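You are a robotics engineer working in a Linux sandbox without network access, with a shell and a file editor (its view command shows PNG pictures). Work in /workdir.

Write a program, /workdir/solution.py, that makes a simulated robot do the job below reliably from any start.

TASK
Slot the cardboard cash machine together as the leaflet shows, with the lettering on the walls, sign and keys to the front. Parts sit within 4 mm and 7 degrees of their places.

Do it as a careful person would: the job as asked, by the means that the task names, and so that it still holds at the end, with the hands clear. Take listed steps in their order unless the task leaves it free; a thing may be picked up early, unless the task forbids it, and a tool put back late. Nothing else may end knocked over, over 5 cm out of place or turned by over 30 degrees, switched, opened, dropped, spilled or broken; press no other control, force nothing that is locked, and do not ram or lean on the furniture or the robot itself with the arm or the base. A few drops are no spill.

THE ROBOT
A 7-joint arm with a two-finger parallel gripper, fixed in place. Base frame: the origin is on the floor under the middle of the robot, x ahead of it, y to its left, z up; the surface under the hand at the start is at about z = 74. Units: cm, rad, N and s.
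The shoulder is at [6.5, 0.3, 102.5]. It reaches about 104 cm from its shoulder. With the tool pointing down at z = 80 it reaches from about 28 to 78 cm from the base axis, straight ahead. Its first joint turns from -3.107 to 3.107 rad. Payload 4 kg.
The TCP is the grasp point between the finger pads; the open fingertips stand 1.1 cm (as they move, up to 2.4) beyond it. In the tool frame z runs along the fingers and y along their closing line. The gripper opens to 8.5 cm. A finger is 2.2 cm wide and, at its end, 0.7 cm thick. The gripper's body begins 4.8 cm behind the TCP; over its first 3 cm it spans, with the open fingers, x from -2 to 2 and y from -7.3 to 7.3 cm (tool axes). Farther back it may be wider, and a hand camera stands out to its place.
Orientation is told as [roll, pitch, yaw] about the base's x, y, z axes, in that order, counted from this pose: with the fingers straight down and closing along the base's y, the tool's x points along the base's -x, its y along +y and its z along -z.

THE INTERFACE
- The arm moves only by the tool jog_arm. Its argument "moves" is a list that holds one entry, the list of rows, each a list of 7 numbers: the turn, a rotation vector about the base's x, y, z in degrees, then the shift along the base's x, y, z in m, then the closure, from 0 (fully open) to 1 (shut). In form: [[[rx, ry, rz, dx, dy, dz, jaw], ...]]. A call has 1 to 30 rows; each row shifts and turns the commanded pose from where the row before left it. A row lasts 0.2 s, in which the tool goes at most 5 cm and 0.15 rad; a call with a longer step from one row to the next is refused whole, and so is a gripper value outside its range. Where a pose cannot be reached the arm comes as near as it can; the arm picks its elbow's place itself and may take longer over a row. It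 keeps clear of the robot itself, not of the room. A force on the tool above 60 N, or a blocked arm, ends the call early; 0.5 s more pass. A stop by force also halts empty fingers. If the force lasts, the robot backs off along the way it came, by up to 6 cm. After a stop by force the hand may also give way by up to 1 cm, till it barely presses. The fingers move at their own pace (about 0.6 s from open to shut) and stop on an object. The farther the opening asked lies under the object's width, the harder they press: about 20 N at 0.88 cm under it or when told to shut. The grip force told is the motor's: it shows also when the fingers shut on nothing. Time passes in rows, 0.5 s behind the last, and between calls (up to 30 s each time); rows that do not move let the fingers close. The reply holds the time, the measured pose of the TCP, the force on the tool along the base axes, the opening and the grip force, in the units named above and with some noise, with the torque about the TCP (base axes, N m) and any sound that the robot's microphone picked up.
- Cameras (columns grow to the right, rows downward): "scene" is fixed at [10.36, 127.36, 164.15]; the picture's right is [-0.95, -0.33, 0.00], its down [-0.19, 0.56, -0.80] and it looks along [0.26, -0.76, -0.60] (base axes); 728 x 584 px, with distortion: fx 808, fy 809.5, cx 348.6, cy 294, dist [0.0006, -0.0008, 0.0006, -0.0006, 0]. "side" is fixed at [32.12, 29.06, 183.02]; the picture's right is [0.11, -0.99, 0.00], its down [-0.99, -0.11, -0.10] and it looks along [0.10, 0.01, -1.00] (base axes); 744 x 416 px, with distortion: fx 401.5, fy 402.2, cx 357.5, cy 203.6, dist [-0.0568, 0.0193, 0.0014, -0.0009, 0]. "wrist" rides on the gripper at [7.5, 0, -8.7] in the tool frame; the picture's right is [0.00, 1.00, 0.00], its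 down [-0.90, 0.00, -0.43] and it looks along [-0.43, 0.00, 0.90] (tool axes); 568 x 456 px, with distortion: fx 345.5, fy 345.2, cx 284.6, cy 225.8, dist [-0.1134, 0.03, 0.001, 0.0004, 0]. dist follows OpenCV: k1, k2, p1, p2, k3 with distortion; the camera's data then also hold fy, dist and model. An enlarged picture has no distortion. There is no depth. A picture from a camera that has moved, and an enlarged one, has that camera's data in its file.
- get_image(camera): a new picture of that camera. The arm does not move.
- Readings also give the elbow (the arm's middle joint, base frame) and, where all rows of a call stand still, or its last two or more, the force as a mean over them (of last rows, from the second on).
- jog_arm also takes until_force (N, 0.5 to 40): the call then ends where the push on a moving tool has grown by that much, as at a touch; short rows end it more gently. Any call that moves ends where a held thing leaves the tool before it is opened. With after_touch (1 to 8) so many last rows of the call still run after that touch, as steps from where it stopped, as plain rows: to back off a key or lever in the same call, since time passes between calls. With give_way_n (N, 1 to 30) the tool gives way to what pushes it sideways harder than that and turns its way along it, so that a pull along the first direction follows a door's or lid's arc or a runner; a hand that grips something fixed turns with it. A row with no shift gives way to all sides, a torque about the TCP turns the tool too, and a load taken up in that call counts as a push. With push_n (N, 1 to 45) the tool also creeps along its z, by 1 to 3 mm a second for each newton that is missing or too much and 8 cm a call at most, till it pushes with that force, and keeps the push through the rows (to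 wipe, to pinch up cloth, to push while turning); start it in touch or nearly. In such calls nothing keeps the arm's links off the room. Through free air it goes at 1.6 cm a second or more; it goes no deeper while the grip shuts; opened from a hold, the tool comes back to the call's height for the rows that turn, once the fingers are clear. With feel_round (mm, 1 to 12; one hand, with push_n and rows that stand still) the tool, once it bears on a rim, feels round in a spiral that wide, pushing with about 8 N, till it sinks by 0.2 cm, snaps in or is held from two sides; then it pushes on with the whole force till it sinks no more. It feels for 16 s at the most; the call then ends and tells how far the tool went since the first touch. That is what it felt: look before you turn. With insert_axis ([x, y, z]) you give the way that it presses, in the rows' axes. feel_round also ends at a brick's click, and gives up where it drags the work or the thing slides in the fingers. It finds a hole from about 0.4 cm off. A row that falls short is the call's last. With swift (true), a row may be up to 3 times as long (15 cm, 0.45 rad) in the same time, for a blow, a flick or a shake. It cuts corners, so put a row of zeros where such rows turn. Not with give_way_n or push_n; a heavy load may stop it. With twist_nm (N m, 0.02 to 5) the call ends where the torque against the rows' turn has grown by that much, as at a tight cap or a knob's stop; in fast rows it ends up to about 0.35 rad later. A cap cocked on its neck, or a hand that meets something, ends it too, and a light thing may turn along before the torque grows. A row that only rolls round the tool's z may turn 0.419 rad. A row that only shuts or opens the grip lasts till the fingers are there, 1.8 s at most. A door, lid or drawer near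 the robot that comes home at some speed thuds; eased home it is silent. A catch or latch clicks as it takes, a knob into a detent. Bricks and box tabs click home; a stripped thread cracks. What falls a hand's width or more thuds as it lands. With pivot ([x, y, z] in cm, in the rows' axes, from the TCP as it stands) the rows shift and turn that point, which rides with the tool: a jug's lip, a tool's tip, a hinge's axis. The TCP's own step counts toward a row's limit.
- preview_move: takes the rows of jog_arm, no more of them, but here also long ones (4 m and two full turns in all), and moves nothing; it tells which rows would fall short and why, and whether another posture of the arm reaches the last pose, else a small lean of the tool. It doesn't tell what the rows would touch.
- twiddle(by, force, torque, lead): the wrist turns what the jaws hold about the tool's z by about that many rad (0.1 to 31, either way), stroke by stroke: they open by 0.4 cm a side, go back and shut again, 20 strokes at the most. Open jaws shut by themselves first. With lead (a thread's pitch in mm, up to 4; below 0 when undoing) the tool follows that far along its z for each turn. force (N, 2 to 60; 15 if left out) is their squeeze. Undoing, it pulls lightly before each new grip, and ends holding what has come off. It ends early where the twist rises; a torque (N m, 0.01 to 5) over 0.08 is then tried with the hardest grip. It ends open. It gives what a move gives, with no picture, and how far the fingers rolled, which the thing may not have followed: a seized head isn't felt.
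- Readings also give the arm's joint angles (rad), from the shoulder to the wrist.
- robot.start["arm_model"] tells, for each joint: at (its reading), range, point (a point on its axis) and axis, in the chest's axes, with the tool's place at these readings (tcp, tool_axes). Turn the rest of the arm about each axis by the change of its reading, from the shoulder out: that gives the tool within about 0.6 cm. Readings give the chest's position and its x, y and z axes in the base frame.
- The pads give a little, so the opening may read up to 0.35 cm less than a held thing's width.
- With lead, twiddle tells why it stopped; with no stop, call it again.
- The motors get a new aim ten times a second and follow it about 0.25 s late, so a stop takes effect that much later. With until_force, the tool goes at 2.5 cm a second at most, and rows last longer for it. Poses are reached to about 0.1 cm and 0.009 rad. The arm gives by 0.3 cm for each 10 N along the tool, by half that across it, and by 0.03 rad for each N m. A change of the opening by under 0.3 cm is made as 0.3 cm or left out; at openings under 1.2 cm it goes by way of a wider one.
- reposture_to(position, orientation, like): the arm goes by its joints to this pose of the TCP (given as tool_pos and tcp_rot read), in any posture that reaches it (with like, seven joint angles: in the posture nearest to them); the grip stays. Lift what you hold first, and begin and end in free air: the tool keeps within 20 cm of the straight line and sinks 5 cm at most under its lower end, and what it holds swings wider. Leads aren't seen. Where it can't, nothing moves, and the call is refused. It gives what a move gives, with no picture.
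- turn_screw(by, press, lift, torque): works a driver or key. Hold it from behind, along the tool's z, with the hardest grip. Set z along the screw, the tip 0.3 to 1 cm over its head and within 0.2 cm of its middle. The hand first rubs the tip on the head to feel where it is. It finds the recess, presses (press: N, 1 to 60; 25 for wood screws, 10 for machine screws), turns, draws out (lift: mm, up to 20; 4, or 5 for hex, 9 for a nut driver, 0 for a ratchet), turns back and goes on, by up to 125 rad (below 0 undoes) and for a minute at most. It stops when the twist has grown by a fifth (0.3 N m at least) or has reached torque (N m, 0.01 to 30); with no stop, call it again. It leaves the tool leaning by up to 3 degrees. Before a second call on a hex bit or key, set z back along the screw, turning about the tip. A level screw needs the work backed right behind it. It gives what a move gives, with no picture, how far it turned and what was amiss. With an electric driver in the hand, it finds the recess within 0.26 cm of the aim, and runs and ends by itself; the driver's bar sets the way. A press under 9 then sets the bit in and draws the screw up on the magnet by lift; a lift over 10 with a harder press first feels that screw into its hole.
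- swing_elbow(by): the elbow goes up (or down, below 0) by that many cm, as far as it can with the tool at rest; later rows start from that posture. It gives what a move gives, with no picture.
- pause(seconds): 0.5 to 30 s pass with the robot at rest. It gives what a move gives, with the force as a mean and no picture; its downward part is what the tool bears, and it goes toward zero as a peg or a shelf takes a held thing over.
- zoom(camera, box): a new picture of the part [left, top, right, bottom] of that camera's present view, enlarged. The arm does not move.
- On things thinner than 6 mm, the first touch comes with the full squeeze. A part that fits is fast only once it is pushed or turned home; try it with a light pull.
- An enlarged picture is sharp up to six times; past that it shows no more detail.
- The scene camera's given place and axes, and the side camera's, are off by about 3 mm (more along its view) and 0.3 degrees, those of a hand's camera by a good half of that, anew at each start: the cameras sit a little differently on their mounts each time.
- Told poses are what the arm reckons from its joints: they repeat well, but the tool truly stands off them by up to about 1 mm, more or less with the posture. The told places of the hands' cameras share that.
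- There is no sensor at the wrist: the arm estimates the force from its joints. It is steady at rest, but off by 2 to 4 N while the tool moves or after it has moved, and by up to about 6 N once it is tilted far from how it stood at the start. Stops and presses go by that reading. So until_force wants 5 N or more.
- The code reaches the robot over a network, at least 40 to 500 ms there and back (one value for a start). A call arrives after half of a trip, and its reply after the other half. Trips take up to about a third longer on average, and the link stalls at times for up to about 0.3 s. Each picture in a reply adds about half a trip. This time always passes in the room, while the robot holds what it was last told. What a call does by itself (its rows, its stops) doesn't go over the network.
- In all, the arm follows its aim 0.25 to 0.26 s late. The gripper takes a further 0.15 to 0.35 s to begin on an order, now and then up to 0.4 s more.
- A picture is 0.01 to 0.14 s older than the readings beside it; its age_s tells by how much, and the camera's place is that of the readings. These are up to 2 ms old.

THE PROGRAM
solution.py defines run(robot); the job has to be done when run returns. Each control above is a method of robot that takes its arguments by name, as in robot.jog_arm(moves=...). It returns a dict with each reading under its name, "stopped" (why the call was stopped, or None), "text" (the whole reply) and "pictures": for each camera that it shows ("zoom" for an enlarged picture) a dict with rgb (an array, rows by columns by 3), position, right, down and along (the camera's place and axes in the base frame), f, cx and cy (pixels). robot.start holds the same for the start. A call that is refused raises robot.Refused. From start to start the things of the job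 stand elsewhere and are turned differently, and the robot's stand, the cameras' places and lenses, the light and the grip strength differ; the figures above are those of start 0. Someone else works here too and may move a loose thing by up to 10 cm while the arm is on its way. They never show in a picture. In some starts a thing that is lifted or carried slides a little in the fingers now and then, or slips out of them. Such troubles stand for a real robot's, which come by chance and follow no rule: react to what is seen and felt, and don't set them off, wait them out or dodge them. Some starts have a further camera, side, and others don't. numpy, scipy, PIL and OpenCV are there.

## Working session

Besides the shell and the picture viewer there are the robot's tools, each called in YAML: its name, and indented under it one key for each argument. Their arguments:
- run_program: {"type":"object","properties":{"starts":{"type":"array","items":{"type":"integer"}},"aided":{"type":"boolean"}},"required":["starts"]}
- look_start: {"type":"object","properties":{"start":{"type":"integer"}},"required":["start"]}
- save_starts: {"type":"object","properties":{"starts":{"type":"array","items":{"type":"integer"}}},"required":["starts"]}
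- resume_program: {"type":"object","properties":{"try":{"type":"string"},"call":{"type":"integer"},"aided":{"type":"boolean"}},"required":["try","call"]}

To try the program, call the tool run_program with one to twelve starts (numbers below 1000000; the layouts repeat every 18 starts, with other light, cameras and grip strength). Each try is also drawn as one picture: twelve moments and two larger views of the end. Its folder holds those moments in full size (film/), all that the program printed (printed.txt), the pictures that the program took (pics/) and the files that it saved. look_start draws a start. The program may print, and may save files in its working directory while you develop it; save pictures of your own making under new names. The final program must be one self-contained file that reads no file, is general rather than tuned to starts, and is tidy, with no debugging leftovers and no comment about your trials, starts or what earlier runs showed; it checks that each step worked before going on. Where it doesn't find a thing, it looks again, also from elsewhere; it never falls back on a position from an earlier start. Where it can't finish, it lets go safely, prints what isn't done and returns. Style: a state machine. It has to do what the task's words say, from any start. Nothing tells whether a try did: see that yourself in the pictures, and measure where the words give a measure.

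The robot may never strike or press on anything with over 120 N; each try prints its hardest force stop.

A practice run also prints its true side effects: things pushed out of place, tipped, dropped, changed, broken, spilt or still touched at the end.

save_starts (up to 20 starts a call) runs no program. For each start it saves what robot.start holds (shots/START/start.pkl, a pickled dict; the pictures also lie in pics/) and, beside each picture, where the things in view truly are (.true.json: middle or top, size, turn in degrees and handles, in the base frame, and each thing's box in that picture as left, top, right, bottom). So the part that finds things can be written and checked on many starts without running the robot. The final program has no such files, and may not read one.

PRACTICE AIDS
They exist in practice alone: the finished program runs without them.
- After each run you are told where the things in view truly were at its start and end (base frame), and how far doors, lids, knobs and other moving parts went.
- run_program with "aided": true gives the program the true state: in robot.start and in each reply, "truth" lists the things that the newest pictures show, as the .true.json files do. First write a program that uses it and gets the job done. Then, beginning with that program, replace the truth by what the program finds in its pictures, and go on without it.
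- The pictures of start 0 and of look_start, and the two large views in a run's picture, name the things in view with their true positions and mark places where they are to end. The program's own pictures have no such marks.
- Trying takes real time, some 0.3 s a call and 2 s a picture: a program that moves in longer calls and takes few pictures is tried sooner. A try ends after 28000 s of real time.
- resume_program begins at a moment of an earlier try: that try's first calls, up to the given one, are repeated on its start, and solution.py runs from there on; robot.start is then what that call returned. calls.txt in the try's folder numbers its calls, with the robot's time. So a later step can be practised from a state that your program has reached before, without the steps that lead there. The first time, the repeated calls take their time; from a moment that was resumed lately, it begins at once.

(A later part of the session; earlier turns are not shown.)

```bash
cd /workdir && cat src/f_find.py
```

```text
# ----------------------------------------------------------------------------
# Finding things
# ----------------------------------------------------------------------------

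def racked():
    """The kit as it is laid out on its mat, in its own frame."""
    return [(BASE, np.eye(4)), (CUTTING_MAT, np.eye(4)), *((p.shape, p.rack) for p in PARTS if p.rack is not None)]


def find_kit(view):
    """The kit's rough pose, from the blue mat with the brown base on it."""
    xs, ys = np.arange(-70.0, 130), np.arange(-130.0, 130)
    ground = np.stack([*np.meshgrid(xs, ys), np.full((len(ys), len(xs)), SURFACE + 1.5)], -1)
    pixels = view.project(ground)
    rgb = view.sample(pixels) + 8
    blue = np.log(rgb[..., 2] / rgb[..., 0])
    shown = view.shows(pixels)
    blue = (shown & (blue > np.mean(np.percentile(blue[shown], (80, 99.3))))).astype(np.float32)
    around = np.stack([*np.meshgrid(np.arange(-50.0, 51), np.arange(-50.0, 51)), np.zeros((101, 101))], -1)
    guesses = []
    for heading in range(0, 360, 3):
        p = around @ turn(Z, heading)

        def inside(shape, margin):
            return ((p > shape.low - margin) & (p < shape.high + margin))[..., :2].all(-1)

        template = 3.0 * inside(CUTTING_MAT, 0) - 2.0 * inside(CUTTING_MAT, 8) - 4.0 * inside(BASE, 0)
        _, score, _, (i, j) = cv2.minMaxLoc(cv2.matchTemplate(blue, template.astype(np.float32), cv2.TM_CCORR))
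        guesses.append((-score, xs[i + 50], ys[j + 50], heading))
    kit, fits = Group(racked()), []
    for _, x, y, heading in sorted(guesses)[:4]:
        guess = pose((x, y, SURFACE - TABLE), turn(Z, heading))
        rough = Fit(kit, guess, spread((1.5, 1.5, 0.2), (0.1, 0.1, 3)), [view], most=700)
        fits.append(Fit(kit, rough.T, spread(0.3, (0.2, 0.2, 0.4)), [view], most=700))
    return max(fits, key=lambda fit: fit.support)


# Ranges of log(red / green), log(blue / green) and log(brightness), counted from the mat's colour.
# Red has two sets of them: it turns toward orange in the light that card throws back.
COLOURS = {
    'red': ((0.52, 9), (-0.55, 0.25), (-1.3, 9), (0.62, 9), (-0.78, 0.25), (-1.3, 9)),
    'yellow': ((0.15, 0.55), (-9, -0.72), (-0.8, 9)),
    'green': ((-0.4, 0.14), (-9, -0.75), (-0.3, 9)),
    'mint': ((-0.05, 0.17), (-0.65, -0.3), (-0.9, 9)),
    'blue': ((-9, -0.1), (-0.1, 0.4), (0.0, 9)),
    'teal': ((-0.06, 0.17), (-0.36, -0.13), (-0.6, 9)),
    'purple': ((0.25, 0.9), (0.1, 9), (-1.2, 9)),
    'orange': ((0.45, 1.1), (-1.1, -0.45), (-0.9, 9)),
    'card': ((0.22, 0.62), (-0.85, -0.36), (-1.3, 9)),
    'white': ((0.06, 0.33), (-0.38, -0.12), (-0.5, 9)),
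    'grey': ((0.08, 0.42), (-0.42, -0.04), (-9, 9)),
}


def remembered(method):
    """Keep a method's results in the memory of its object."""
    def recall(self, key):
        if (method, key) not in self.memory:
            self.memory[method, key] = method(self, key)
        return self.memory[method, key]
    return recall


class Clues:
    """What a view shows of parts that are looked for: colours, and edges that no known body accounts for."""

    def __init__(self, view, kit, bodies):
        self.view, self.kit, self.bodies, self.memory = view, kit, bodies, {}
        logs = np.log(view.rgb + 8)
        tone = np.stack([logs[..., 0] - logs[..., 1], logs[..., 2] - logs[..., 1], logs.max(2)], -1)
        ground = apply(kit, grid(CUTTING_MAT.low, CUTTING_MAT.high, 1.0, MAT))
        pixels = view.project(ground)[view.sees(ground, bodies)]
        mat = view.sample(pixels[None], tone)[0] if len(pixels) else np.zeros((0, 3))
        mat = mat[mat[:, 1] - mat[:, 0] > 0.15]
        self.tone = tone - np.float32(np.median(mat, 0) if len(mat) > 10 else (-0.14, 0.17, 4.8))
        self.per_cm = view.f[0] / norm(view.onto(view.size / 2, kit[2, 3] + MAT) - view.eye)

    @remembered
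    def tint(self, colour):
        """How well each pixel goes with a colour, from -1 to 1. An overexposed one goes weakly with many."""
        ranges = np.float32(COLOURS[colour]).reshape(-1, 3, 2).transpose(0, 2, 1)
        clipped = np.float32(0.3) * (self.view.rgb > 247)
        fits, may_fit = (np.max([np.minimum(self.tone + c[..., [0, 2, 1]] - low, high - self.tone + c[..., 1:2]).min(2)
                                 for low, high in ranges], 0) / 0.04 for c in (0 * clipped, clipped))
        most = self.standing_out() if colour == 'white' else 1 - 1.5 * clipped[..., 1]
        return np.float32(np.maximum(fits, may_fit.clip(-1, 0.4)).clip(-1, most))

    @remembered
    def new_tint(self, colour):
        """The same, without what the known bodies explain. Beyond the mat, much looks like card."""
        def cover(points, value):
            cv2.fillConvexPoly(most, cv2.convexHull(self.view.project(points).clip(-9e3, 9e3).astype(np.int32)), value)

        most = np.full_like(self.tint(colour), colour != 'card')
        around = apply(self.kit, grid(CUTTING_MAT.low - 2, CUTTING_MAT.high + 2, 1.0, MAT))
        cover(around[apply(inv(self.view.T), around)[:, 2] > 5], 1)
        for shape, T in self.bodies[2:]:
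            for prism in (p for p in shape.prisms if p.colour == colour or (shape, colour) == (SIGN, 'red')):
                cover(apply(T, Shape(prism).corners), 0)
        return np.minimum(self.tint(colour), most)

    def standing_out(self):
        """How much brighter each pixel is than any long stretch of the picture that it lies in."""
        light = self.tone[..., 2].astype(np.float32)
        small = cv2.resize(light, None, fx=4 / self.per_cm, fy=4 / self.per_cm, interpolation=cv2.INTER_AREA)
        ground = np.full_like(small, -9)
        for a in np.radians(np.arange(0, 180, 15)):
            dx, dy = round(14 * np.cos(a)), round(14 * np.sin(a))
            line = cv2.line(np.zeros((29, 29), np.uint8), (14 - dx, 14 - dy), (14 + dx, 14 + dy), 1)
            ground = np.maximum(ground, cv2.morphologyEx(small, cv2.MORPH_OPEN, line))
        return ((light - cv2.resize(ground, light.shape[::-1]) - 0.05) / 0.08).clip(-0.1, 1)

    @cached_property
    def new_edges(self):
        """The strength of unexplained edges in eight directions, at 8 pixels a centimetre."""
        scale = 8 / self.per_cm
        rgb = cv2.resize(self.view.rgb, None, fx=scale, fy=scale, interpolation=cv2.INTER_AREA)
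        dx, dy = (cv2.Sobel(rgb, -1, k, 1 - k) / 4 / (rgb.mean(2, keepdims=True) + 60) for k in (1, 0))
        across = np.array([norm(dy * np.cos(a) - dx * np.sin(a), axis=2) for a in np.arange(8) * np.pi / 8])
        contrast = (across - 1.5 * np.roll(across, 4, 0) - 0.02).clip(0)
        unknown, points = np.ones(rgb.shape[:2], np.float32), Group(self.bodies[1:]).edges[:, 0]
        for pixel in self.view.project(points[self.view.sees(points, self.bodies)]) * scale:
            cv2.circle(unknown, pixel.astype(int).tolist(), 2, 0, -1)
        return (contrast / (contrast + 0.08) * unknown).astype(np.float16)

    @remembered
    def lines(self, slack):
        """The new edges, widened by so many pixels."""
        disc = cv2.getStructuringElement(cv2.MORPH_ELLIPSE, (2 * slack + 1,) * 2)
        wide = np.array([cv2.GaussianBlur(cv2.dilate(np.float32(e), disc), (0, 0), slack / 2) for e in self.new_edges])
        return np.float16(wide - 0.5 * wide.mean(0))

    def match(self, shape, poses, tint, lenient=False):
        """For each pose: the share of the shape's skin that shows its colour, less the share that does not.

        lenient: what other bodies hide in the first pose does not count against it.
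        """
        rows, colours = shape.skin
        chosen = thinned(np.flatnonzero(colours != 'any'), 160)
        (points, normals), colours = rows[chosen].transpose(1, 0, 2), colours[chosen]
        R, p = poses[:, :3, :3], poses[:, :3, 3]
        facing = (np.einsum('nij,ni->nj', R, unit(self.view.eye - p)) @ normals.T).clip(0)
        pixels = self.view.project(points @ R.transpose(0, 2, 1) + p[:, None])
        facing *= self.view.shows(pixels) * np.where(np.isin(colours, ('green', 'blue')), 3, 1)
        shown = np.zeros_like(facing)
        for colour in set(colours):
            shown[:, colours == colour] = self.view.sample(pixels[:, colours == colour], tint(colour))
        if lenient:
            shown = np.where(self.view.sees(apply(poses[0], points + 0.1 * normals), self.bodies), shown, shown.clip(0))
        return 4 * (shown * facing).mean(1)

    def outline(self, shape, poses, slack):
        """For each pose: how well new edges run along the shape's outline."""
        p, along, n1, n2 = thinned(shape.edges, 499).transpose(1, 0, 2)
        to_eye = np.einsum('nij,ni->nj', poses[:, :3, :3], self.view.eye - poses[:, :3, 3])
        n, i = thinned(np.argwhere((to_eye @ n1.T) * (to_eye @ n2.T) < 0), 50 * len(poses)).T
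        a, b = (self.view.project(np.einsum('nij,nj->ni', poses[n, :3, :3], q) + poses[n, :3, 3])
                for q in (p[i], p[i] + 0.1 * along[i]))
        lines, shown = self.lines(slack), self.view.shows(a)
        u, v = (a * shown[:, None] * 8 / self.per_cm).astype(int).clip(0, np.array(lines.shape[:0:-1]) - 1).T
        found = lines[np.rint(np.arctan2(*(b - a).T[::-1]) * 8 / np.pi).astype(int) % 8, v, u] * shown
        return np.bincount(n, found, len(poses)) / np.bincount(n, minlength=len(poses)).clip(1)


def grid(low, high, spacing, z):
    x, y = np.meshgrid(*(np.arange(low[i], high[i], spacing) for i in (0, 1)))
    return np.c_[x.ravel(), y.ravel(), np.full(x.size, z)]


ATTITUDES = [np.eye(3), turn(Y, 90), turn(X, 90), turn(Y, -90), turn(X, -90), turn(X, 180)]


class Relief:
    """The heights, in the kit's frame, on which a part can come to rest: the table, the mat and the bodies.

    What juts out high above the machine's sides is left out, since a part can lie under it.
    """

    def __init__(self, kit, bodies):
        self.heights = np.full((640, 640), TABLE, np.float32)
        for shape, T in bodies:
            if shape is not ROOM:
                points = apply(inv(kit) @ T, np.vstack([shape.edges[:, 0], shape.skin[0][:, 0]]))
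                points = points[(points[:, 2] < 5) | (np.abs(np.abs(points[:, 1]) - 9.6) > 0.75)]
                np.maximum.at(self.heights, self.cells(points), points[:, 2])
        self.heights = cv2.morphologyEx(self.heights, cv2.MORPH_CLOSE, np.ones((7, 7)))

    @staticmethod
    def cells(points):
        return tuple((4 * points[..., k] + 320).astype(int).clip(0, 639) for k in (0, 1))

    def under(self, points):
        return self.heights[self.cells(points)]

    def rest(self, shape, poses, tilts=()):
        """The poses lowered till the shape touches, and tilted by these angles where that lets it sink."""
        points = np.vstack([thinned(shape.edges[:, 0], 120), thinned(shape.skin[0][:, 0], 80)]) - shape.middle

        def lowered(R):
            arms = points @ R.transpose(0, 2, 1)
            needs = self.under(arms + poses[:, None, :3, 3]) - arms[..., 2]
            return arms, needs, needs.max(1)

        poses = poses @ pose(shape.middle)
        arms, needs, poses[:, 2, 3] = lowered(poses[:, :3, :3])
        for angle in np.radians(tilts):
            bearing = (needs - poses[:, 2:3, 3] + angle * points.std()).clip(0)
            axes = unit(np.cross(np.einsum('nk,nki->ni', bearing, arms), Z))
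            R = Rotation.from_rotvec(angle * axes).as_matrix() @ poses[:, :3, :3]
            tried = lowered(R)
            lower = tried[2] < poses[:, 2, 3]
            for old, new in zip((poses[:, :3, :3], arms, needs, poses[:, 2, 3]), (R, *tried)):
                old[lower] = new[lower]
        return poses @ pose(-shape.middle)


def spots(colour, height, clues, relief):
    """Places of the kit's frame that newly show a colour at a height above the relief, the likeliest first."""
    points = grid(CUTTING_MAT.low - 14, CUTTING_MAT.high + 14, 0.5, 0)
    points[:, 2] = relief.under(points) + height
    total, seen = np.zeros(len(points)), np.zeros(len(points))
    for c in clues:
        fits = c.new_tint(colour).clip(0)
        peak = cv2.GaussianBlur(fits, (0, 0), 0.6 * c.per_cm) - cv2.blur(fits, (int(14 * c.per_cm),) * 2)
        pixels = c.view.project(apply(c.kit, points))
        shown = c.view.shows(pixels)
        total[shown] += peak[tuple(pixels[shown].astype(int).T[::-1])]
        seen += shown
    worth = total / (seen + 0.7)
    points, found = points[np.argsort(-worth)[:np.sum(worth > 0.06)]], []
    while len(points) and len(found) < 3:
        found.append(points[0])
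        points = points[norm((points - points[0])[:, :2], axis=1) > 3]
    return found


def guesses(shape, attitude, spot, doubt, clues, relief):
    """Resting poses that best explain the clues, with the origin of the attitude within a doubt of a spot."""
    rng, kit = np.random.default_rng(0), clues[0].kit
    around = apply(kit, spot + doubt * np.array([X, -X, Y, -Y, 0 * Z]))
    clues = sorted(clues, key=lambda c: -c.view.sees(around, c.bodies).sum() - c.per_cm / 100)[:4]

    def scattered(poses, copies, shift, lean, twist):
        poses = np.repeat(poses, copies, 0)
        turns = rng.normal(size=(len(poses), 3)) * np.radians([lean, lean, twist])
        poses[:, :3, :3] = Rotation.from_rotvec(turns).as_matrix() @ poses[:, :3, :3]
        poses[:, :2, 3] += rng.normal(size=(len(poses), 2)) * shift
        return poses

    poses = np.array([pose(spot, turn(Z, heading)) @ attitude for heading in range(0, 360, 15)])
    fine = 25 / norm(shape.high - shape.low)
    for copies, shift, lean, twist, tilts, slack, kept in (
            (round(45 * doubt), doubt, 3, 7, (25, 15, 8, 4), 5, 40), (20, 0.6, 6, 2 * fine, (8, 4, 2), 3, 16),
            (25, 0.25, 3, fine, (3, 1.5), 2, 10), (25, 0.1, 1.5, 0.4 * fine, (1,), 1, 3)):
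        poses = relief.rest(shape, np.vstack([poses, scattered(poses, copies, shift, lean, twist)]), tilts)
        score = sum(c.match(shape, kit @ poses, c.new_tint).clip(0) + 2 * c.outline(shape, kit @ poses, slack)
                    for c in clues)
        order, best = np.argsort(-score), []
        while len(order) and len(best) < kept:
            best.append(order[0])
            order = order[norm((poses[order] - poses[order[0]]) * (4, 4, 4, 1), axis=(1, 2)) > 0.8]
        poses = poses[best]
    return list(zip(score[best], kit @ poses))


def likeness(shape, fit, clues):
    """How well a fitted shape agrees with the views, in its edges and in its colours: about 1 at best."""
    matches = sorted(c.match(shape, fit.T[None], c.tint, lenient=True)[0] for c in clues)
    return fit.support * np.interp(np.mean(matches[-2:]), (-0.3, 0.15, 1.5), (0, 0.9, 1.2))


def conviction(shape, fit, clues):
    """The likeness, weighed with how much of the outline no other body accounts for."""
    outlines = sorted(c.outline(shape, fit.T[None], 1)[0] for c in clues)
    return 0.75 * likeness(shape, fit, clues) + 0.45 * np.mean(outlines[-2:]) + 0.015 * (fit.T[2, 2] > 0.9)


def righted(shape, T, views, bodies):
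    """The pose, turned over if the shape is the sleeve and the colours put its blue mouth at the other end."""
    ends = np.array([(x, y, z) for x in range(-2, 3) for y in (-0.6, 0.6) for z in (-2.8, 2.8)])
    points, votes = apply(T, ends), 0
    for view in views if shape is SLEEVE else ():
        red, _, blue = view.sample(view.project(points)[None])[0].T + 8
        facing = unit(view.eye - points) @ T[:3, 2]
        votes += np.log(blue / red) @ (facing * view.sees(points, [*bodies, (shape, T)]))
    return T if votes > -1.5 else T @ pose(R=turn(X, 180))


def search(shape, clues, sites):
    """For each attitude: fits of a shape that lies where its colours show, or near one of the sites."""
    bodies, views = clues[0].bodies, [c.view for c in clues]
    relief, obstacles = Relief(clues[0].kit, bodies), Obstacles(bodies)
    rows, colours = shape.skin
    for R in ATTITUDES:
        on_top = colours[rows[:, 1] @ R[2] > 0.5]
        colour = next(c for c in COLOURS if c in (colours if set(on_top) == {'any'} else on_top))
        patch = rows[colours == colour, 0] @ R.T
        attitude = pose(-np.r_[patch[:, :2].mean(0), 0], R)
        height = np.percentile(patch[:, 2], 70) - (shape.corners @ R.T)[:, 2].min()
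        seeds = [(spot, max(0.9, 0.5 * norm(patch[:, :2].std(0)))) for spot in spots(colour, height, clues, relief)]
        found = [g for spot, doubt in seeds + [(site, 4.5) for site in sites]
                 for g in guesses(shape, attitude, spot, doubt, clues, relief)]
        rough = (Fit(shape, T, spread(0.25, 6), views, bodies, 120) for _, T in sorted(found, key=lambda g: -g[0])[:3])
        fits = (Fit(shape, fit.T, spread(0.1, 3), views, bodies, 120) for fit in rough)
        yield [fit for fit in fits if obstacles.gap(shape, fit.T, 0.1) > -0.4]
```

```bash
cd /workdir && sed -n 1,420p src/g_job.py
```

```text
# ----------------------------------------------------------------------------
# What is known of the work
# ----------------------------------------------------------------------------

class Bench:
    """The kit's pose, and each part's pose in the kit's frame, kept up to date by looking.

    from_aside: the kit's pose as the scene camera last showed it well.
    leads: poses near which a missing part may be. doubted: poses that a closer look did not bear out.
    """

    def __init__(self, arm, eyes):
        self.arm, self.eyes = arm, eyes
        self.kit = self.from_aside = None
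        self.at = {p: p.rack for p in PARTS if p.rack is not None}
        self.fitted, self.leads, self.doubted = set(), defaultdict(list), defaultdict(list)

    def bodies(self, *without, kit=None, slack=0.0):
        """Everything that is known to stand on the table, with its pose. slack lowers what the parts lie on."""
        kit = self.kit if kit is None else kit
        return [(shape, shifted(kit, -slack * Z)) for shape in (ROOM, CUTTING_MAT, FIXTURES, BASE)] \
            + [(p.shape, kit @ T) for p, T in self.at.items() if p not in without]

    def missing(self):
        return [p for p in PARTS if p not in self.at]

    def loose(self):
        return [p for p, T in self.at.items() if p not in self.fitted and not in_rack(p, T)]

    def lose(self, part):
        self.fitted.discard(part)
        self.leads[part].append(self.at.pop(part))

    def doubt(self, part):
        self.doubted[part].append(self.at[part])
        self.lose(part)

    def take(self, part):
        del self.at[part]
        self.leads[part], self.doubted[part] = [], []

    def sites(self, part):
        """The points round which a missing part is likely to lie."""
        points = [np.minimum(T[:3, 3], (np.inf, np.inf, 6)) for T in self.leads[part]]
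        return points[:1] + [p for p in points[-1:] if norm((p - points[0])[:2]) > 6]

    def set_scene_camera(self, views):
        fit = Fit(Group(racked()), self.kit, spread(0.4, 0.3, pivot=apply(inv(self.kit), views[0].eye)),
                  views, most=500)
        self.eyes.mounts['scene'] = inv(views[0].told) @ self.kit @ inv(fit.T) @ views[0].T
        self.from_aside = self.kit

    def seek(self, part, views):
        """Poses that the views give a missing part, each with its conviction. It may have fallen into its seat."""
        bodies, leads = self.bodies(), self.leads[part][-3:]
        clues, likely = [Clues(view, self.kit, bodies) for view in views], [self.sight(part, at, views) for at in leads]
        for height in (0, *part.gates) if any(norm((T - part.place)[:2, 3]) < 6 for T in leads) else ():
            rough = Fit.best(part.shape, shifted(self.kit @ part.place, height * Z), spread(0.3, 6), views, bodies)
            likely.append(Fit.best(part.shape, rough.T, spread(0.15, 3), views, bodies))

        def worth(fit):
            doubts = sum(all(np.less(apart(self.kit @ T, fit.T), (1, 20))) for T in self.doubted[part])
            return conviction(part.shape, fit, clues) - 0.06 * doubts

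        found = [(worth(fit), fit.T) for fit in likely]
        if not any(w > SURE + 0.05 for w, _ in found):
            for fits in search(part.shape, clues, self.sites(part)):
                found += [(worth(fit), fit.T) for fit in fits]
                if not self.leads[part] and any(w > SURE + 0.05 for w, _ in found):
                    break
        return [(w, righted(part.shape, T, views, bodies)) for w, T in found]

    def adopt(self, part, found, least):
        """Take the best of the poses found, if it has the least conviction asked."""
        best, T = max(found, key=lambda f: f[0], default=(0, None))
        if best > least:
            last = self.kit @ (*self.leads[part], part.place)[0]
            alike = [T @ pose(R=R) for R in LOOK_ALIKES.get(part.shape, [np.eye(3)])]
            self.lay(part, min(alike, key=lambda T: apart(T, last)[1]))

    def lay(self, part, T):
        self.at[part] = levelled(part.shape, inv(self.kit) @ T, Relief(self.kit, self.bodies(part)))

    def sight(self, part, at, views):
        """The fit of a part that was last seen at a pose of the kit's frame."""
        shape, upright, foot = part.shape, np.abs(at[2, :3]), part.shape.foot(at)
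        hinge = np.abs(np.cross(upright, shape.prisms[0].axes[2]))
        if in_rack(part, at) or (shape in PANELS and hinge.max() > 0.98):
            wide, narrow = (spread(s - 0.5 * s * upright, lean * hinge + 0.3 + 0.4 * upright, pivot=foot)
                            for s, lean in ((0.25, 5), (0.13, 4 if shape is CARD else 0.6)))
        else:
            level = upright.max() > 0.9999
            wide, narrow = (spread((s, s, 0.06 if level else 0.15), (0.2, 0.2, 8 * s) if level else 8 * s, at[:3, :3].T)
                            for s in (0.4, 0.15))

        def fitted(guess, basis):
            return Fit.best(shape, guess, basis, views, self.bodies(part))

        near = fitted(self.kit @ at, narrow)
        if part.rack is not None and near.support > 0.9:
            return near
        moved = fitted(fitted(self.kit @ at, wide).T, narrow)
        return moved if moved.merit > near.merit + 0.02 * in_rack(part, at) else near

    def confirm(self, part, view):
        """The pose in which a close view shows a part, or None if it is not there.

        Glare and the hand's shadow spoil the colours, so clear edges count for more, above all at a second look.
        """
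        fit, others = self.sight(part, self.at[part], [view]), self.bodies(part)
        if part.rack is not None:
            return fit.T if fit.support > 0.72 else None
        least = 0.5 if fit.support < 0.88 else 0.0 if self.doubted[part] else 0.3
        there = likeness(part.shape, fit, [Clues(view, self.kit, others)]) >= least
        return righted(part.shape, fit.T, [view], others) if there else None

    def check_loose(self, view, without):
        """Forget the loose parts that the view shows to be gone from their places."""
        for part in self.loose():
            T, others = self.kit @ self.at[part], self.bodies(part)
            points = apply(T, thinned(part.shape.edges[:, 0], 60))
            if part is not without and view.sees(points, others).mean() > 0.8:
                if Fit(part.shape, T, spread(0.15, 2), [view], others, 120).support < 0.7:
                    self.lose(part)

    def review(self, views):
        """Strike the parts that the views show to be gone, or out of place, from those that are fitted."""
        for part in (p for p in PARTS if p in self.fitted):
            T, bodies = self.kit @ self.at[part], self.bodies(part)[3:]
            fit = Fit.best(part.shape, T, spread(0.15, 1.5), views, bodies)
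            if fit.count < 100 or (fit.support > 0.55 and misplaced(part, inv(self.kit) @ fit.T) < 1.5):
                continue
            still = Fit.best(part.shape, T, spread(0.06, 0.4), views, bodies)
            if max(fit.support, still.support) < 0.55:
                self.lose(part)
            elif fit.merit > still.merit + 0.04:
                self.at[part] = inv(self.kit) @ fit.T
                self.fitted.remove(part)

    def swaying(self):
        """The side walls, as long as they are free to lean."""
        braced = any(p.shape is BACK for p in self.fitted)
        return [p for p in PARTS if p.shape is SIDE and p in self.fitted and not braced]

    def close_up(self, part, T, stage=None):
        """Views of a part near its place, or near a stage, and the pose of the kit that they show there."""
        at = part.place if stage is None else stage
        point, entry = apply(at, part.shape.foot(at)), part.ways[0][0] if stage is None else Z
        around, corners = np.array([X, -X, Y, -Y]), apply(T, part.shape.corners)
        wrist, scene = (self.eyes.look(name, np.vstack([corners, apply(self.kit, point + entry + r * around)]))
                        for name, r in (('wrist', 6.5), ('scene', 4.5)))
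        firm = [p for p in PARTS if p in self.fitted and p not in self.swaying()
                and p.rack is not None and p.shape not in (ROLLER, CARD)]
        frame = Group([(BASE if stage is None else FIXTURES, np.eye(4)), *((p.shape, p.place) for p in firm)])
        others = [(p.shape, self.kit @ at) for p, at in self.at.items() if p not in (*firm, part)]
        others.append((part.shape, T))
        fit = Fit(frame, self.kit, spread((0.15, 0.15, 0.08), (0.08, 0.08, 0.15), pivot=point), [wrist], others, 500)
        kit = fit.T if fit.support > 0.5 else self.kit
        aside = Fit(frame, kit, spread(0.2, 0.1, pivot=point), [scene], others, 500)
        if max(fit.support, aside.support) < 0.5 and stage is None:
            raise Setback('the machine is not where it was')
        if aside.count > 60:
            if aside.support < 0.6:
                return [wrist], kit
            self.from_aside = aside.T
        scene.T = kit @ inv(self.from_aside) @ scene.T
        return [wrist, scene], kit

    def in_hand(self, part, T, sag, views, kit):
        """The fit of a held part that was at the pose T. The pads set a thin part square, but not a wide one."""
        tool, bodies = inv(T) @ self.arm.tool, self.bodies(kit=kit)[3:]
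        axes, middle = tool[:3, :3], apply(tool, (0, 0, tip(self.arm.width) - 0.8))

        def fitted(guess, shift, degrees):
            twist = 0.6 * degrees if self.arm.width > 1 else 0.15
            basis = spread((shift, 0.025, shift), (twist, degrees, twist), axes, middle)
            return Fit.best(part.shape, guess, basis, views, bodies)

        best = fitted(T, 0.08, 0.8)
        far = [(drop, swing, 1.0, 12) for drop in np.arange(1.5, sag - 1, 2.5) for swing in (0, -25, 25)]
        for drop, swing, shift, degrees in ((0, 0, 0.35, 4), (0, 0, 1.0, 12), *far):
            guess = shifted(T, -drop * Z) @ pose(middle, turn(axes[:, 1], swing)) @ pose(-middle)
            slid = fitted(fitted(guess, shift, degrees).T, 0.08, 0.8)
            if slid.merit > best.merit + 0.04 and (slid.support > 0.8 or not drop):
                best = slid
            if best.support > 0.8:
                break
        return best

    def seat(self, part, T, views, kit):
        """The kit's pose as it would be if the parts that take this one sat just in their places."""
        hosts = [p for p in PARTS if p.name in part.hosts]
        if not hosts:
            return kit
        fit = Fit(Group((p.shape, p.place) for p in hosts), kit,
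                  spread((0.05, 0.07, 0.03), (0.05, 0.05, 0.2), pivot=part.place[:3, 3]), views,
                  [*self.bodies(part, *hosts, kit=kit)[3:], (part.shape, T)], 400)
        return fit.T if fit.support > 0.5 else kit

    def sway(self, part, T, views, kit):
        """How far off their places the side walls stand, at the height at which a cross wall meets them."""
        walls, basis = self.swaying(), spread((0.05, 0.03, 0.03), (2, 0.1, 0.2), pivot=-7.2 * Z)
        for wall in walls:
            fit = Fit.best(SIDE, kit @ wall.place, basis, views, [*self.bodies(wall, kit=kit)[3:], (part.shape, T)])
            if fit.count > 40:
                if fit.support < 0.5:
                    self.lose(wall)
                    raise Setback(f'the {wall.name} is not where it was')
                self.at[wall] = inv(kit) @ fit.T
        leans = np.degrees([self.at[wall][1, 2] for wall in walls])
        if np.ptp(leans) > 3:
            self.fitted.remove(walls[np.abs(leans).argmax()])
            raise Setback('a side wall leans')
        meetings = [np.array([part.place[0, 3], wall.place[1, 3], max(part.gates)]) for wall in walls]
        return np.mean([apply(self.at[w] @ inv(w.place), p) - p for w, p in zip(walls, meetings)], 0)

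    def open_ground(self, part):
        """A point of the mat with room round it, at a handy distance from the arm."""
        points = grid(CUTTING_MAT.low + 4, CUTTING_MAT.high - 4, 1.0, MAT)
        above = apply(self.kit, points + Z)
        unhandy = np.abs(norm((above - self.arm.chain.shoulder)[:, :2], axis=1) - 45)
        return points[np.argmax(Obstacles(self.bodies(part)[2:]).gaps(above, 13) - 0.3 * unhandy)]

    def stages(self, part):
        """Sets of poses in which a part can be set down to be taken anew, the most upright first, with their gates."""
        shape, obstacles, spot = part.shape, Obstacles(self.bodies(part)[2:]), self.open_ground(part)

        def standing(point, turns):
            poses = (self.kit @ pose((*point[:2], MAT - (shape.corners @ R[2]).min()), R) for R in turns)
            return [T for T in poses if obstacles.gap(shape, T, 0.1) > 0.02]

        if shape in PANELS:
            normal = shape.prisms[0].axes[2]
            for angles in ((0,), (90, -90)):
                turns = [H @ turn(normal, angle) for H in HALF_TURNS for angle in angles]
                yield standing(part.rack[:3, 3], turns), {0.9: np.where(normal[:2], 0.08, 0.3)}
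        for R in ATTITUDES:
            size = np.abs(R @ (shape.high - shape.low))
            if size[2] < 4 * size[:2].min():
                yield standing(spot, [turn(Z, heading) @ R for heading in range(0, 360, 45)]), OPEN_GROUND


SURE = 0.87
OPEN_GROUND = {1.2: (1, 1)}


def in_rack(part, T):
    return part.rack is not None and all(np.less(apart(part.rack, T), (1.5, 12)))


def levelled(shape, T, relief):
    """The pose made exact, if the shape lies nearly flat on what is under it. A spindle's own turn is free."""
    if shape in SPINDLES:
        axis = np.eye(3)[SPINDLES[shape]]
        across = np.roll(axis, 1)
        T = T @ pose(R=turn(axis, np.degrees(np.arctan2(T[2, :3] @ np.cross(axis, across), T[2, :3] @ across))))
    k = np.abs(T[2, :3]).argmax()
    up = T[:3, k] * np.sign(T[2, k])
    flat = pose(T[:3, 3], Rotation.align_vectors([Z], [up])[0].as_matrix() @ T[:3, :3])
    flat, tipped_over = (relief.rest(shape, flat[None], tilts)[0] for tilts in ((), (8,)))
    steady = apply(flat - tipped_over, shape.middle)[2] < 0.04
    return flat if steady and up[2] > np.cos(np.radians(10)) and abs(flat[2, 3] - T[2, 3]) < 0.3 else T


def misplaced(part, T):
    """How far a pose in the kit's frame is from the part's place, as a share of what is allowed.

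    Sitting proud counts for more than being off to a side.
    """
    shift = norm(np.maximum((T - part.place)[:3, 3], (-np.inf, -np.inf, 0)) * (1, 1, 1.5))
    axis = SPINDLES.get(part.shape)
    angle = min(apart(part.place @ twin, T)[1] for twin in part.twins) if axis is None \
        else np.degrees(np.arccos(min(1, abs(T[axis, axis]))))
    return max(shift / 0.4, angle / 7)


class Hunt:
    """The odds of where a seat truly lies along x and y, counted from where it was seen."""

    PLACES = 0.03 * np.arange(-20, 21)

    def __init__(self, gates):
        self.gates, self.play = dict(gates), np.min(list(gates.values()), 0)
        r = np.hypot(*np.meshgrid(*(self.PLACES / np.clip(0.55 * p, 0.06, 0.09) for p in self.play), indexing='ij'))
        self.odds = np.exp(-0.5 * r ** 2) + 0.04 * np.exp(-0.5 * (r / 3) ** 2)

    def chances(self, aims, play):
        """Along one axis: the chance that the part goes in, for each aim and each place of the seat."""
        return expit((play - np.abs(np.subtract.outer(aims, self.PLACES))) / 0.025)

    def aim(self):
        along_x, along_y = (self.chances(self.PLACES, p) for p in self.play)
        i, j = np.unravel_index((along_x @ self.odds @ along_y.T).argmax(), self.odds.shape)
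        return np.array([self.PLACES[i], self.PLACES[j], 0])

    def caught(self, at, height):
        """Learn from a try that ended at a height: it passed the gates above, and not the next one."""
        for gate, play in sorted(self.gates.items(), reverse=True):
            passed = gate > height + 0.8
            chance = np.outer(*(self.chances(at[i], play[i] * (2 if passed else 1)) for i in (0, 1)))
            if not passed:
                self.odds *= 1 - 0.9 * chance
                break
            self.odds *= 0.2 + chance
            del self.gates[gate]


# ----------------------------------------------------------------------------
# The job, as a state machine: each state does one step and names the next
# ----------------------------------------------------------------------------

PATIENCE = 10
BRUSHING = 0.25  # The slack with which the fingertips may brush the ground.
SLIDING = np.array([1, 0, 1, 0, 1, 0])


class Job:
    """The states, and what they share.

    gripped: the tool's pose when it took the part. held: the part's pose in the tool's frame.
    goal, way: where the part is to go, and how, as last seen.
    """

    def __init__(self, robot):
        self.robot, self.arm = robot, Arm(robot)
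        self.eyes, self.pilot = Eyes(robot, self.arm), Pilot(self.arm)
        self.bench = Bench(self.arm, self.eyes)
        self.part = self.grasp = self.gripped = self.held = self.goal = self.way = self.hunt = None
        self.setbacks, self.shunned = Counter(), defaultdict(list)
        self.looks, self.inspected = 0, True

    def run(self, state):
        while state:
            try:
                state = state()
            except (Setback, self.robot.Refused, ValueError, LookupError, cv2.error) as trouble:
                print(f'{self.part.name if self.part else "survey"}: {trouble}')
                self.setbacks[self.part] += 1
                hopeless = self.setbacks[self.part] >= PATIENCE + 4
                state = None if state == self.abandon else self.abandon if hopeless else self.recover

    @property
    def staging(self):
        """Whether the part is to be set down elsewhere than in its place."""
        return self.grasp.gates is not None

    @property
    def gates(self):
        return self.grasp.gates or self.part.gates

    def seated(self):
        """Whether the part sits well. A side wall has to stand straight, for the cross walls to meet it."""
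        at = self.bench.at[self.part]
        lean = abs(np.degrees(at[1, 2])) / 1.6 * (self.part.shape is SIDE)
        return max(misplaced(self.part, at), lean) < 0.8 + 0.05 * self.setbacks[self.part]

    # Moving

    def vantage(self, point, distance, heading=180):
        """A pose for looking at a point of the kit."""
        kit = self.bench.kit
        ahead = np.degrees(np.arctan2(kit[1, 0], kit[0, 0]))
        return self.pilot.vantage(apply(kit, point), distance, ahead + heading, self.eyes.on_hand)

    def holding(self):
        return self.held is not None and self.arm.squeeze > 2 and self.arm.width > 0.12

    def check_hold(self):
        if not self.holding():
            raise Setback('it has slipped out of the fingers')

    def sag(self):
        """How much lower the held part could come to hang without leaving the fingers."""
        top = apply(self.arm.tool @ self.held, self.part.shape.corners)[:, 2].max()
        return 1 + max(1, top - apply(self.arm.tool, (0, 0, tip(self.grasp.width)))[2])

    def fly(self, goal, opening=OPEN, then=()):
        if self.held is None:
            self.arm.set_jaw(opening)
            movers, sag = [(hand(round(opening, 1)), np.eye(4))], 0
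        else:
            movers, sag = [(hand(self.grasp.width), np.eye(4)), (self.part.shape, self.held)], self.sag()
        arrived = self.pilot.fly(goal, Obstacles(self.bench.bodies()), movers, sag, then)
        if self.held is not None:
            self.check_hold()
        if not arrived:
            raise Setback('the arm was stopped on its way')

    def lower(self):
        """Go straight down until the held part bears on something."""
        self.arm.move(shifted(self.arm.tool, (SURFACE - self.arm.tool[2, 3]) * Z), stride=0.4, until_force=6)

    def backed_off(self, tool, T):
        """The tool's pose drawn back until its fingers are clear of the part at the pose T."""
        part = Obstacles([(self.part.shape, T)])
        poses = [tool @ pose((0, 0, -back)) for back in np.arange(1.0, 10, 0.5)]
        return next((P for P in poses if room(part, 0, [P]) >= 0.5), poses[-1]) @ pose((0, 0, -1.2))

    def set_out(self):
        self.goal, self.way, self.hunt, self.looks = self.grasp.goal, self.grasp.way, Hunt(self.gates), 0

    def way_out(self):
        """The direction in which the held part left where it was."""
        up = self.grasp.taken[:3, 2]
        return up if up[2] > 0.975 else Z

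    def offset(self):
        """Where the held part's foot is, counted from its goal."""
        foot = self.part.shape.foot(self.goal)
        return apply(self.arm.tool @ self.held, foot) - apply(self.goal, foot)

    def astray(self):
        """How far the held part's foot is beside its way."""
        return self.offset() - along(self.way, self.offset()[2])

    def engaged(self):
        """Whether the held part is so far into its seat that drawing it out might lift its neighbours."""
        return not self.staging and self.offset()[2] < max(self.part.gates) - 0.8 and norm(self.astray()) < 0.7
```

```bash
cd /workdir && sed -n 421,830p src/g_job.py
```

```text
    def passable(self):
        """Whether the arm can take the part along its way as it now sits in the fingers."""
        tools = [shifted(self.goal @ inv(self.held), d) for d in (self.way[0] + 0.5 * Z, *self.way)]
        return self.arm.reaches(tools) and room(Obstacles(self.bench.bodies()), self.grasp.width, tools[::-1]) > -0.05

    def steer(self, offsets, square=False, wobble=0.0, **options):
        """Take the held part's foot through offsets from its goal.

        square: also turn the part as it is to sit. wobble: twist it to and fro by so many degrees on the way.
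        """
        R, foot = (self.goal if square else self.arm.tool @ self.held)[:3, :3], self.part.shape.foot(self.goal)
        twists = wobble * np.sin(np.linspace(0, 2 * np.pi, len(offsets)))
        poses = [pose(apply(self.goal, foot) + d, turn(Z, a) @ R) @ pose(-foot) for d, a in zip(offsets, twists)]
        free = self.arm.move(*(poses @ inv(self.held)), **options)
        self.check_hold()
        return free

    # Finding the work

    def survey(self):
        """Find the kit, and learn how the cameras truly sit."""
        bench, eyes = self.bench, self.eyes
        scene = eyes.look('scene') if self.setbacks else eyes.lenses['scene']
        fit = find_kit(scene)
        if fit.support < 0.6:
            raise Setback('the kit is not to be seen')
        bench.kit = pose(np.r_[fit.T[:2, 3], SURFACE - TABLE], turn(Z, np.degrees(unstep(fit.T)[5])))
        if self.arm.overturned() or abs(self.arm.joints[2]) > 0.9:
            self.arm.reposture(self.vantage((-8, -15, 0), 40))
        sightings, pads = [], []
        for heading in (-90, 90, 180):
            self.fly(self.vantage((0, 0, 0), 27, heading))
            view = eyes.look('wrist', apply(bench.kit, BASE.corners))
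            sightings.append((view, Fit(BASE, bench.kit, spread(0.6, 0.7), [view], most=500)))
        for prism in PADS.prisms:
            view = eyes.look('wrist', apply(self.arm.tool, Shape(prism).corners))
            view.hand = []
            basis = spread(0.3, 0.3, pivot=eyes.on_hand[:3, 3])
            pads.append((view, Fit(PADS, self.arm.tool, basis, [view]), self.arm.tool))
        if min(fit.support for _, fit in sightings) < 0.6:
            raise Setback('the base is not clearly seen')
        bench.kit, eyes.mounts['wrist'] = calibrate(sightings, bench.kit, pads)
        bench.set_scene_camera([scene])
        return self.choose

    def choose(self):
        """Take up the next part of the leaflet."""
        left = [p for p in PARTS if p not in self.bench.fitted]
        if not left:
            return self.finish if self.inspected else self.inspect
        self.part, self.grasp = left[0], None
        if self.setbacks[self.part] >= PATIENCE:
            return self.finish
        return self.scan if self.bench.missing() else self.plan

    def scan(self):
        """Look for the missing parts: round where they last were, then along the table, ever further afield."""
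        bench, views, found = self.bench, [], defaultdict(list)
        sweeps = [(site + np.array([-8 * Y, -9 * X, 8 * Y]), 33) for p in bench.missing() for site in bench.sites(p)]
        sweeps += [(np.linspace((x, first, MAT), (x, last, MAT), count), distance) for x, first, last, count, distance
                   in ((-18, -42, 8, 5, 31), (-4, -48, 42, 6, 44), (-26, -48, 42, 6, 44))]
        while sweeps and bench.missing():
            (stops, distance), views = sweeps.pop(0), views[-7:]
            if apply(inv(bench.kit), self.arm.tool[:3, 3])[1] > stops[:, 1].mean():
                stops = stops[::-1]
            for i, stop in enumerate(stops):
                self.fly(self.vantage(stop, distance))
                views.append(self.eyes.look('wrist'))
                if i in (0, len(stops) - 1):
                    far = [stops[k] + (*uv, 0) for k in (len(stops) // 2, -1 - i) for uv in rect(0, 0, 18, 10)]
                    views.append(self.eyes.look('scene', apply(bench.kit, far)))
            for part in bench.missing():
                found[part] += bench.seek(part, views)
                bench.adopt(part, found[part], SURE if sweeps else SURE - 0.17 - 0.05 * min(self.setbacks[part], 4))
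        if self.part in bench.missing():
            raise Setback('it is nowhere to be seen')
        return self.plan

    def inspect(self):
        """Look the machine over: what has been knocked out of its place has to be fitted again."""
        bench, views, fitted = self.bench, [], set(self.bench.fitted)
        corners = np.vstack([apply(T, shape.corners) for shape, T in bench.bodies(*(set(PARTS) - fitted))[3:]])
        for heading in (-90, 90, 180):
            self.fly(self.vantage((0, 0, 6), 36, heading))
            views.append(self.eyes.look('wrist', corners))
        bench.review([*views, self.eyes.look('scene', corners)])
        for part in fitted - bench.fitted:
            print(f'{part.name}: it is no longer in its place')
            self.setbacks[part] += 1
        self.inspected = True
        return self.choose

    # Taking a part

    def plan(self):
        """Choose a grasp that serves at the part's place too, or else one to set it down anew."""
        part, bench = self.part, self.bench
        if bench.fitted and not self.inspected:
            return self.inspect
        if self.seated():
            return self.verify
        here = bench.kit @ bench.at[part]
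        self.grasp = self.fitting(here)
        if self.grasp is None:
            self.setbacks[part] += 1
            self.grasp = self.regrasp(here) or self.fitting(here, BRUSHING) or self.regrasp(here, BRUSHING)
        if self.grasp is None:
            bench.doubt(part)
            raise Setback('there is no way to take hold of it')
        return self.approach

    def fitting(self, here, slack=0.0):
        """The best grasp that takes the part from a pose into its place, or None."""
        part, kit, chain = self.part, self.bench.kit, self.arm.chain
        places, bodies = [kit @ part.place @ twin for twin in part.twins], self.bench.bodies(part, slack=slack)
        takes = [here] + [tipped(chain, part, here)] * (in_rack(part, inv(kit) @ here) and part.shape in (SIDE, BACK))
        best, least = None, np.inf
        for extra, (way, taken) in enumerate((w, t) for w in part.ways for t in takes):
            grasp = choose_grasp(chain, part, here, taken, places, way @ kit[:3, :3].T, bodies, self.shunned[part])
            if grasp and grasp.cost + 0.3 * extra < least:
                best, least = grasp, grasp.cost + 0.3 * extra
            if least < 1.7:
                break
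        return best

    def regrasp(self, here, slack=0.0):
        """A grasp that sets the part down to be fitted from there, if need be by further stages, or None."""
        part, bodies, stages = self.part, self.bench.bodies(self.part, slack=slack), list(self.bench.stages(self.part))

        @lru_cache(None)
        def serving(i, moves):
            return [T for T in stages[i][0] if (self.fitting(T) if moves == 1 else leading(T, moves - 1))]

        def leading(T, moves):
            for i, (_, gates) in enumerate(stages):
                way = np.outer((max(gates), 0), Z)
                found = choose_grasp(self.arm.chain, part, T, T, serving(i, moves), way, bodies, self.shunned[part])
                if found:
                    found.gates = gates
                    return found
            return None

        return leading(here, 1) or leading(here, 2) or leading(here, 3)

    def approach(self):
        """Bring the open hand before the part, and see that all is as it was."""
        part, bench, grasp = self.part, self.bench, self.grasp
        here, tool = bench.kit @ bench.at[part], grasp.taken @ grasp.tool
        before = self.backed_off(tool, here)
        self.fly(self.arm.chain.within_reach(before), grasp.opening, [tool, shifted(tool, 2.5 * Z)])
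        seen = bench.confirm(part, self.eyes.look('wrist', apply(here, 1.15 * part.shape.corners)))
        loose = [p for p in bench.loose() if p is not part]
        if loose:
            corners = np.vstack([apply(bench.kit @ bench.at[p], 1.3 * p.shape.corners) for p in loose])
            bench.check_loose(self.eyes.look('scene', corners), part)
        if seen is None:
            bench.doubt(part)
        gone = [p.name for p in (part, *loose) if p not in bench.at]
        if gone:
            raise Setback(f'the {gone[0]} is not where it was')
        shift, angle = apart(here, seen)
        if shift > 0.6 or angle > 8:
            bench.lay(part, seen)
            raise Setback('it has been shifted')
        grasp.taken = seen @ inv(here) @ grasp.taken
        return self.grip

    def grip(self):
        """Go in with care, close the fingers, and check what is between them."""
        arm, grasp = self.arm, self.grasp
        tool = grasp.taken @ grasp.tool
        back = -apply(inv(tool), arm.tool[:3, 3])[2]
        arm.move(tool @ pose((0, 0, 0.4 - back)))
        for goal in (tool @ pose((0, 0, -0.5)), tool):
            arm.move(goal, stride=0.45, until_force=7)
            if apart(arm.tool, goal)[0] > 0.35:
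                raise Setback('the hand met something on its way in')
        if not arm.pinch(grasp.width):
            arm.grip(grasp.opening)
            self.bench.doubt(self.part)
            raise Setback('the fingers did not close on it as they should')
        grasp.tool = grasp.tool @ step(unstep(inv(tool) @ arm.tool) * SLIDING)
        self.held, self.gripped = inv(grasp.tool), arm.tool
        self.set_out()
        self.bench.take(self.part)
        if self.engaged():
            return self.align
        arm.move(shifted(arm.tool, 1.8 * self.way_out()), stride=0.9)
        self.check_hold()
        return self.carry

    def carry(self):
        """Bring the part well above its goal, then lower with care: it may have slid on the way."""
        arm, tool = self.arm, self.goal @ inv(self.held)
        hover = shifted(tool, self.way[0] + HOVER * Z - self.part.shy * self.bench.kit[:3, 0] * (not self.staging))
        high = arm.chain.within_reach(shifted(hover, self.sag() * Z))
        self.fly(high, then=[hover, *(shifted(tool, d) for d in self.way)])
        if not arm.move(hover, stride=0.5, until_force=8):
            arm.move(shifted(arm.tool, 0.8 * Z))
        self.check_hold()
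        return self.align

    # Fitting it

    def align(self):
        """See how the part sits in the fingers and where its seat is."""
        part, bench, arm, grasp = self.part, self.bench, self.arm, self.grasp
        self.looks += 1
        if self.looks > 7:
            raise Setback('it does not go in')
        T = arm.tool @ inv(grasp.tool)
        views, kit = bench.close_up(part, T, inv(bench.kit) @ grasp.goal if self.staging else None)
        fit = bench.in_hand(part, T, self.sag(), views, kit)
        if fit.support < 0.5:
            raise Setback('it is not in the fingers as it was taken')
        self.held = inv(arm.tool) @ fit.T
        if self.staging:
            seat = kit
        elif part.hosts == SIDES and bench.swaying():
            dx, dy, _ = bench.sway(part, fit.T, views, kit)
            seat, self.way = kit @ pose(dx * X), swayed(grasp.way, max(part.gates), dy * kit[:3, 1], 3)
        elif part.shape is CARD:  # It passes the deck, which has play, and goes on into the sleeve, which has none.
            deck = bench.seat(part, fit.T, views, kit)
            aside = np.clip(apply(inv(bench.kit) @ deck - np.eye(4), part.place[:3, 3])[1], -0.18, 0.18) * kit[:3, 1]
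            seat, self.way = shifted(deck, -aside), swayed(grasp.way, max(part.gates), aside, 1.4)
        else:
            seat = bench.seat(part, fit.T, views, kit)
        self.goal = seat @ inv(bench.kit) @ grasp.goal
        if part.shape in SPINDLES:
            axis = SPINDLES[part.shape]
            lean = Rotation.align_vectors([self.goal[:3, axis]], [fit.T[:3, axis]])[0].as_matrix()
            self.goal[:3, :3] = lean @ fit.T[:3, :3]
        shift, angle = apart(T, fit.T)
        if shift > 0.35 or angle > 2.5:
            slide = unstep(self.held @ grasp.tool) * (SLIDING if grasp.width < 1 else 1)
            grasp.tool, self.hunt = grasp.tool @ inv(step(slide)), Hunt(self.gates)
            if not (self.staging or self.engaged() or self.passable()):
                raise Setback('it has slid too far in the fingers')
        if (shift < 0.6 and angle < 4) or self.engaged():
            return self.insert
        self.steer([np.r_[self.offset()[:2], max(self.offset()[2], self.way[0, 2] + HOVER)]], True, stride=1)
        return self.align

    def line_up(self, aim):
        """Set the part square, just above the beginning of its way, or where it is if it is engaged."""
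        way = self.way
        target = along(way, self.offset()[2] if self.engaged() else way[0, 2] + 0.45) + aim
        for i in range(3):
            askew = apart(self.arm.tool @ self.held, self.goal)[1] > (0.35, 0.6, 1.0)[i]
            if askew or norm((self.offset() - target)[:2]) > 0.15 or i == 0:
                self.steer([target + 0.35 * Z, target], askew, stride=0.6, until_force=8)

    def press(self, aim, force, first=()):
        """Lower the part along its way until it bears on something. Tells how high above its goal it is."""
        way, offsets = self.way, list(first)
        while True:
            z = (offsets or [self.offset()])[-1][2]
            while z > -0.3 and len(offsets) < 20:
                z -= 0.3 if 0.9 < z < way[0, 2] - 0.6 else 0.15
                offsets.append(along(way, z) + aim)
            free = self.steer(offsets, until_force=force)
            if not free or z <= -0.3 or self.offset()[2] > z + 0.3:
                return self.offset()[2]
            offsets = []

    def wriggle(self):
        """Work a caught part round a small circle while it is pushed a little lower."""
        start, angles = self.offset(), np.radians(60 * np.arange(13))
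        helix = np.c_[0.17 * np.cos(angles), 0.17 * np.sin(angles), -np.linspace(0.08, 0.42, 13)]
        self.steer(start + np.vstack([-0.06 * Z, helix, -0.42 * Z]), wobble=0.6)

    def sink(self, aim, first):
        """Press gently; where the part catches, wriggle it in or follow its bevel.

        Tells the height that is left, and how far beside its way the part came down on what holds it up.
        """
        top, height, before = self.way[0, 2], self.press(aim, 6, first), np.inf
        landed = self.astray()
        while 0.15 < height < before - 0.15 and (height > 0.7 or height < top - 0.35):
            landed = self.astray()
            if 0.7 < height < top + 0.5:
                self.wriggle()
            height, before = self.press(self.astray(), 8), height
        return height, landed

    def insert(self):
        """Lower the part. Where it catches, lift it a little and try where the seat is then likeliest.

        An engaged part draws its hosts along, so a new look tells little and is put off.
        """
        way, axes, first = self.way, self.bench.kit[:3, :3], []
        aim = axes @ self.hunt.aim()
        self.line_up(aim)
        for tries in range(1, 8):
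            height, landed = self.sink(aim, first)
            if height < np.clip(0.42 * way[0, 2], 0.2, 0.55):
                return self.release
            if height > way[0, 2] + 0.5:
                break
            self.hunt.caught(axes.T @ landed, height)
            aim = axes @ self.hunt.aim()
            first = [self.offset() + 0.55 * Z, along(way, height + 0.65) + aim]
            if tries >= 3 and not self.engaged():
                break
        self.steer([self.offset() + (0.5 if self.engaged() else 0.9) * Z], stride=0.8)
        return self.align

    def withdraw(self):
        """Lift the held part back along its way, until it is clear of its seat."""
        way, now = self.way, self.offset()
        above = [point + self.astray() for point in (*way[::-1], way[0] + 0.8 * Z) if point[2] > now[2]]
        self.steer(above or [now], stride=0.8)

    def release(self):
        """Let go of the part and draw the hand back."""
        arm, T = self.arm, self.arm.tool @ self.held
        arm.grip(self.grasp.release)
        self.held = None
        self.bench.at[self.part] = inv(self.bench.kit) @ T
        arm.move(self.backed_off(arm.tool, T), stride=1.5)
        if not self.staging:
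            return self.verify
        self.bench.lay(self.part, T)
        return self.choose

    def verify(self):
        """See that the part sits in its place."""
        part, bench = self.part, self.bench
        T = bench.kit @ bench.at[part]
        views, kit = bench.close_up(part, T)
        bodies = bench.bodies(part, kit=kit)[3:]
        for shift, degrees in ((0.15, 1.5), (0.2, 6), (0.3, 15)):
            basis = spread(shift, degrees, pivot=part.shape.foot(T) * (degrees > 2))
            fit = Fit.best(part.shape, T, basis, views, bodies)
            if degrees > 2:
                fit = Fit.best(part.shape, fit.T, spread(0.15, 1.5), views, bodies)
            if fit.support > 0.8 and fit.merit > 0.48:
                break
        else:
            bench.lose(part)
            raise Setback('it is not where it was let go')
        bench.at[part] = inv(kit) @ righted(part.shape, fit.T, views, bodies)
        if not self.seated():
            raise Setback('it does not sit in its place')
        bench.fitted.add(part)
        self.inspected &= len(bench.fitted) < len(PARTS)
        return self.choose

    # Setbacks, and the end

    def recover(self):
        """After a setback: free the hand, and take the part up afresh."""
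        arm, bench = self.arm, self.bench
        if self.part is None:
            return self.survey if self.setbacks[None] < PATIENCE else None
        self.inspected = False
        if self.setbacks[self.part] > 1 and self.grasp:
            self.shunned[self.part].append(self.grasp.tool)
        if self.holding():
            return self.release if self.engaged() else self.set_down if self.staging else self.put_back
        if self.held is not None:
            last = arm.tool @ self.held
            near = [T for T in (self.grasp.taken, self.goal) if norm((T - last)[:2, 3]) < 6]
            bench.leads[self.part] = [inv(bench.kit) @ T for T in (last, *near)]
        self.held = None
        arm.set_jaw(min(OPEN, arm.width + 0.6))
        arm.move(arm.tool, arm.tool @ pose((0, 0, -4)), stride=1.5)
        return self.choose

    def put_back(self):
        """Take the held part back to where it came from, set as square as the arm's reach allows."""
        grasp, shape = self.grasp, self.part.shape
        if norm(self.offset()[:2]) < 3:
            self.withdraw()
        poses = np.array([between(grasp.taken, self.gripped @ self.held, share) for share in np.linspace(0, 1, 6)])
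        undersides = np.array([apply(T, shape.corners)[:, 2].min() for T in poses])
        poses[:, 2, 3] += undersides[0] - undersides
        reached = np.isfinite(strain(self.arm.chain, shifted(poses @ inv(self.held), 2 * Z)))
        grasp.goal, grasp.release = poses[reached.argmax() if reached.any() else -1], grasp.opening
        grasp.way, grasp.gates = np.outer((1, 0), self.way_out()), {1: (0.1, 0.1)}
        self.set_out()
        return self.carry

    def set_down(self):
        """Lower the held part until it bears on something: on open ground, unless it is just above its goal."""
        arm, bench, T = self.arm, self.bench, self.arm.tool @ self.held
        if norm(self.offset()[:2]) > 3:
            spot = apply(bench.kit, bench.open_ground(self.part)) + (3 + norm(self.part.shape.foot(T))) * Z
            tools = np.array([pose(spot, turn(Z, a) @ T[:3, :3]) for a in range(0, 360, 30)]) @ inv(self.held)
            self.fly(tools[strain(arm.chain, tools).argmin()])
        self.lower()
        return self.release

    def abandon(self):
        """The last resort: set down what is held just where it is, let go and lift the hand."""
        arm = self.arm
        if self.holding():
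            self.lower()
        arm.grip(min(OPEN, arm.width + 0.8))
        arm.move(arm.tool @ pose((0, 0, -6)), stride=1.5)

    def finish(self):
        """Take the hand clear of the work."""
        self.fly(self.vantage((0, 0, 8), 38))
```

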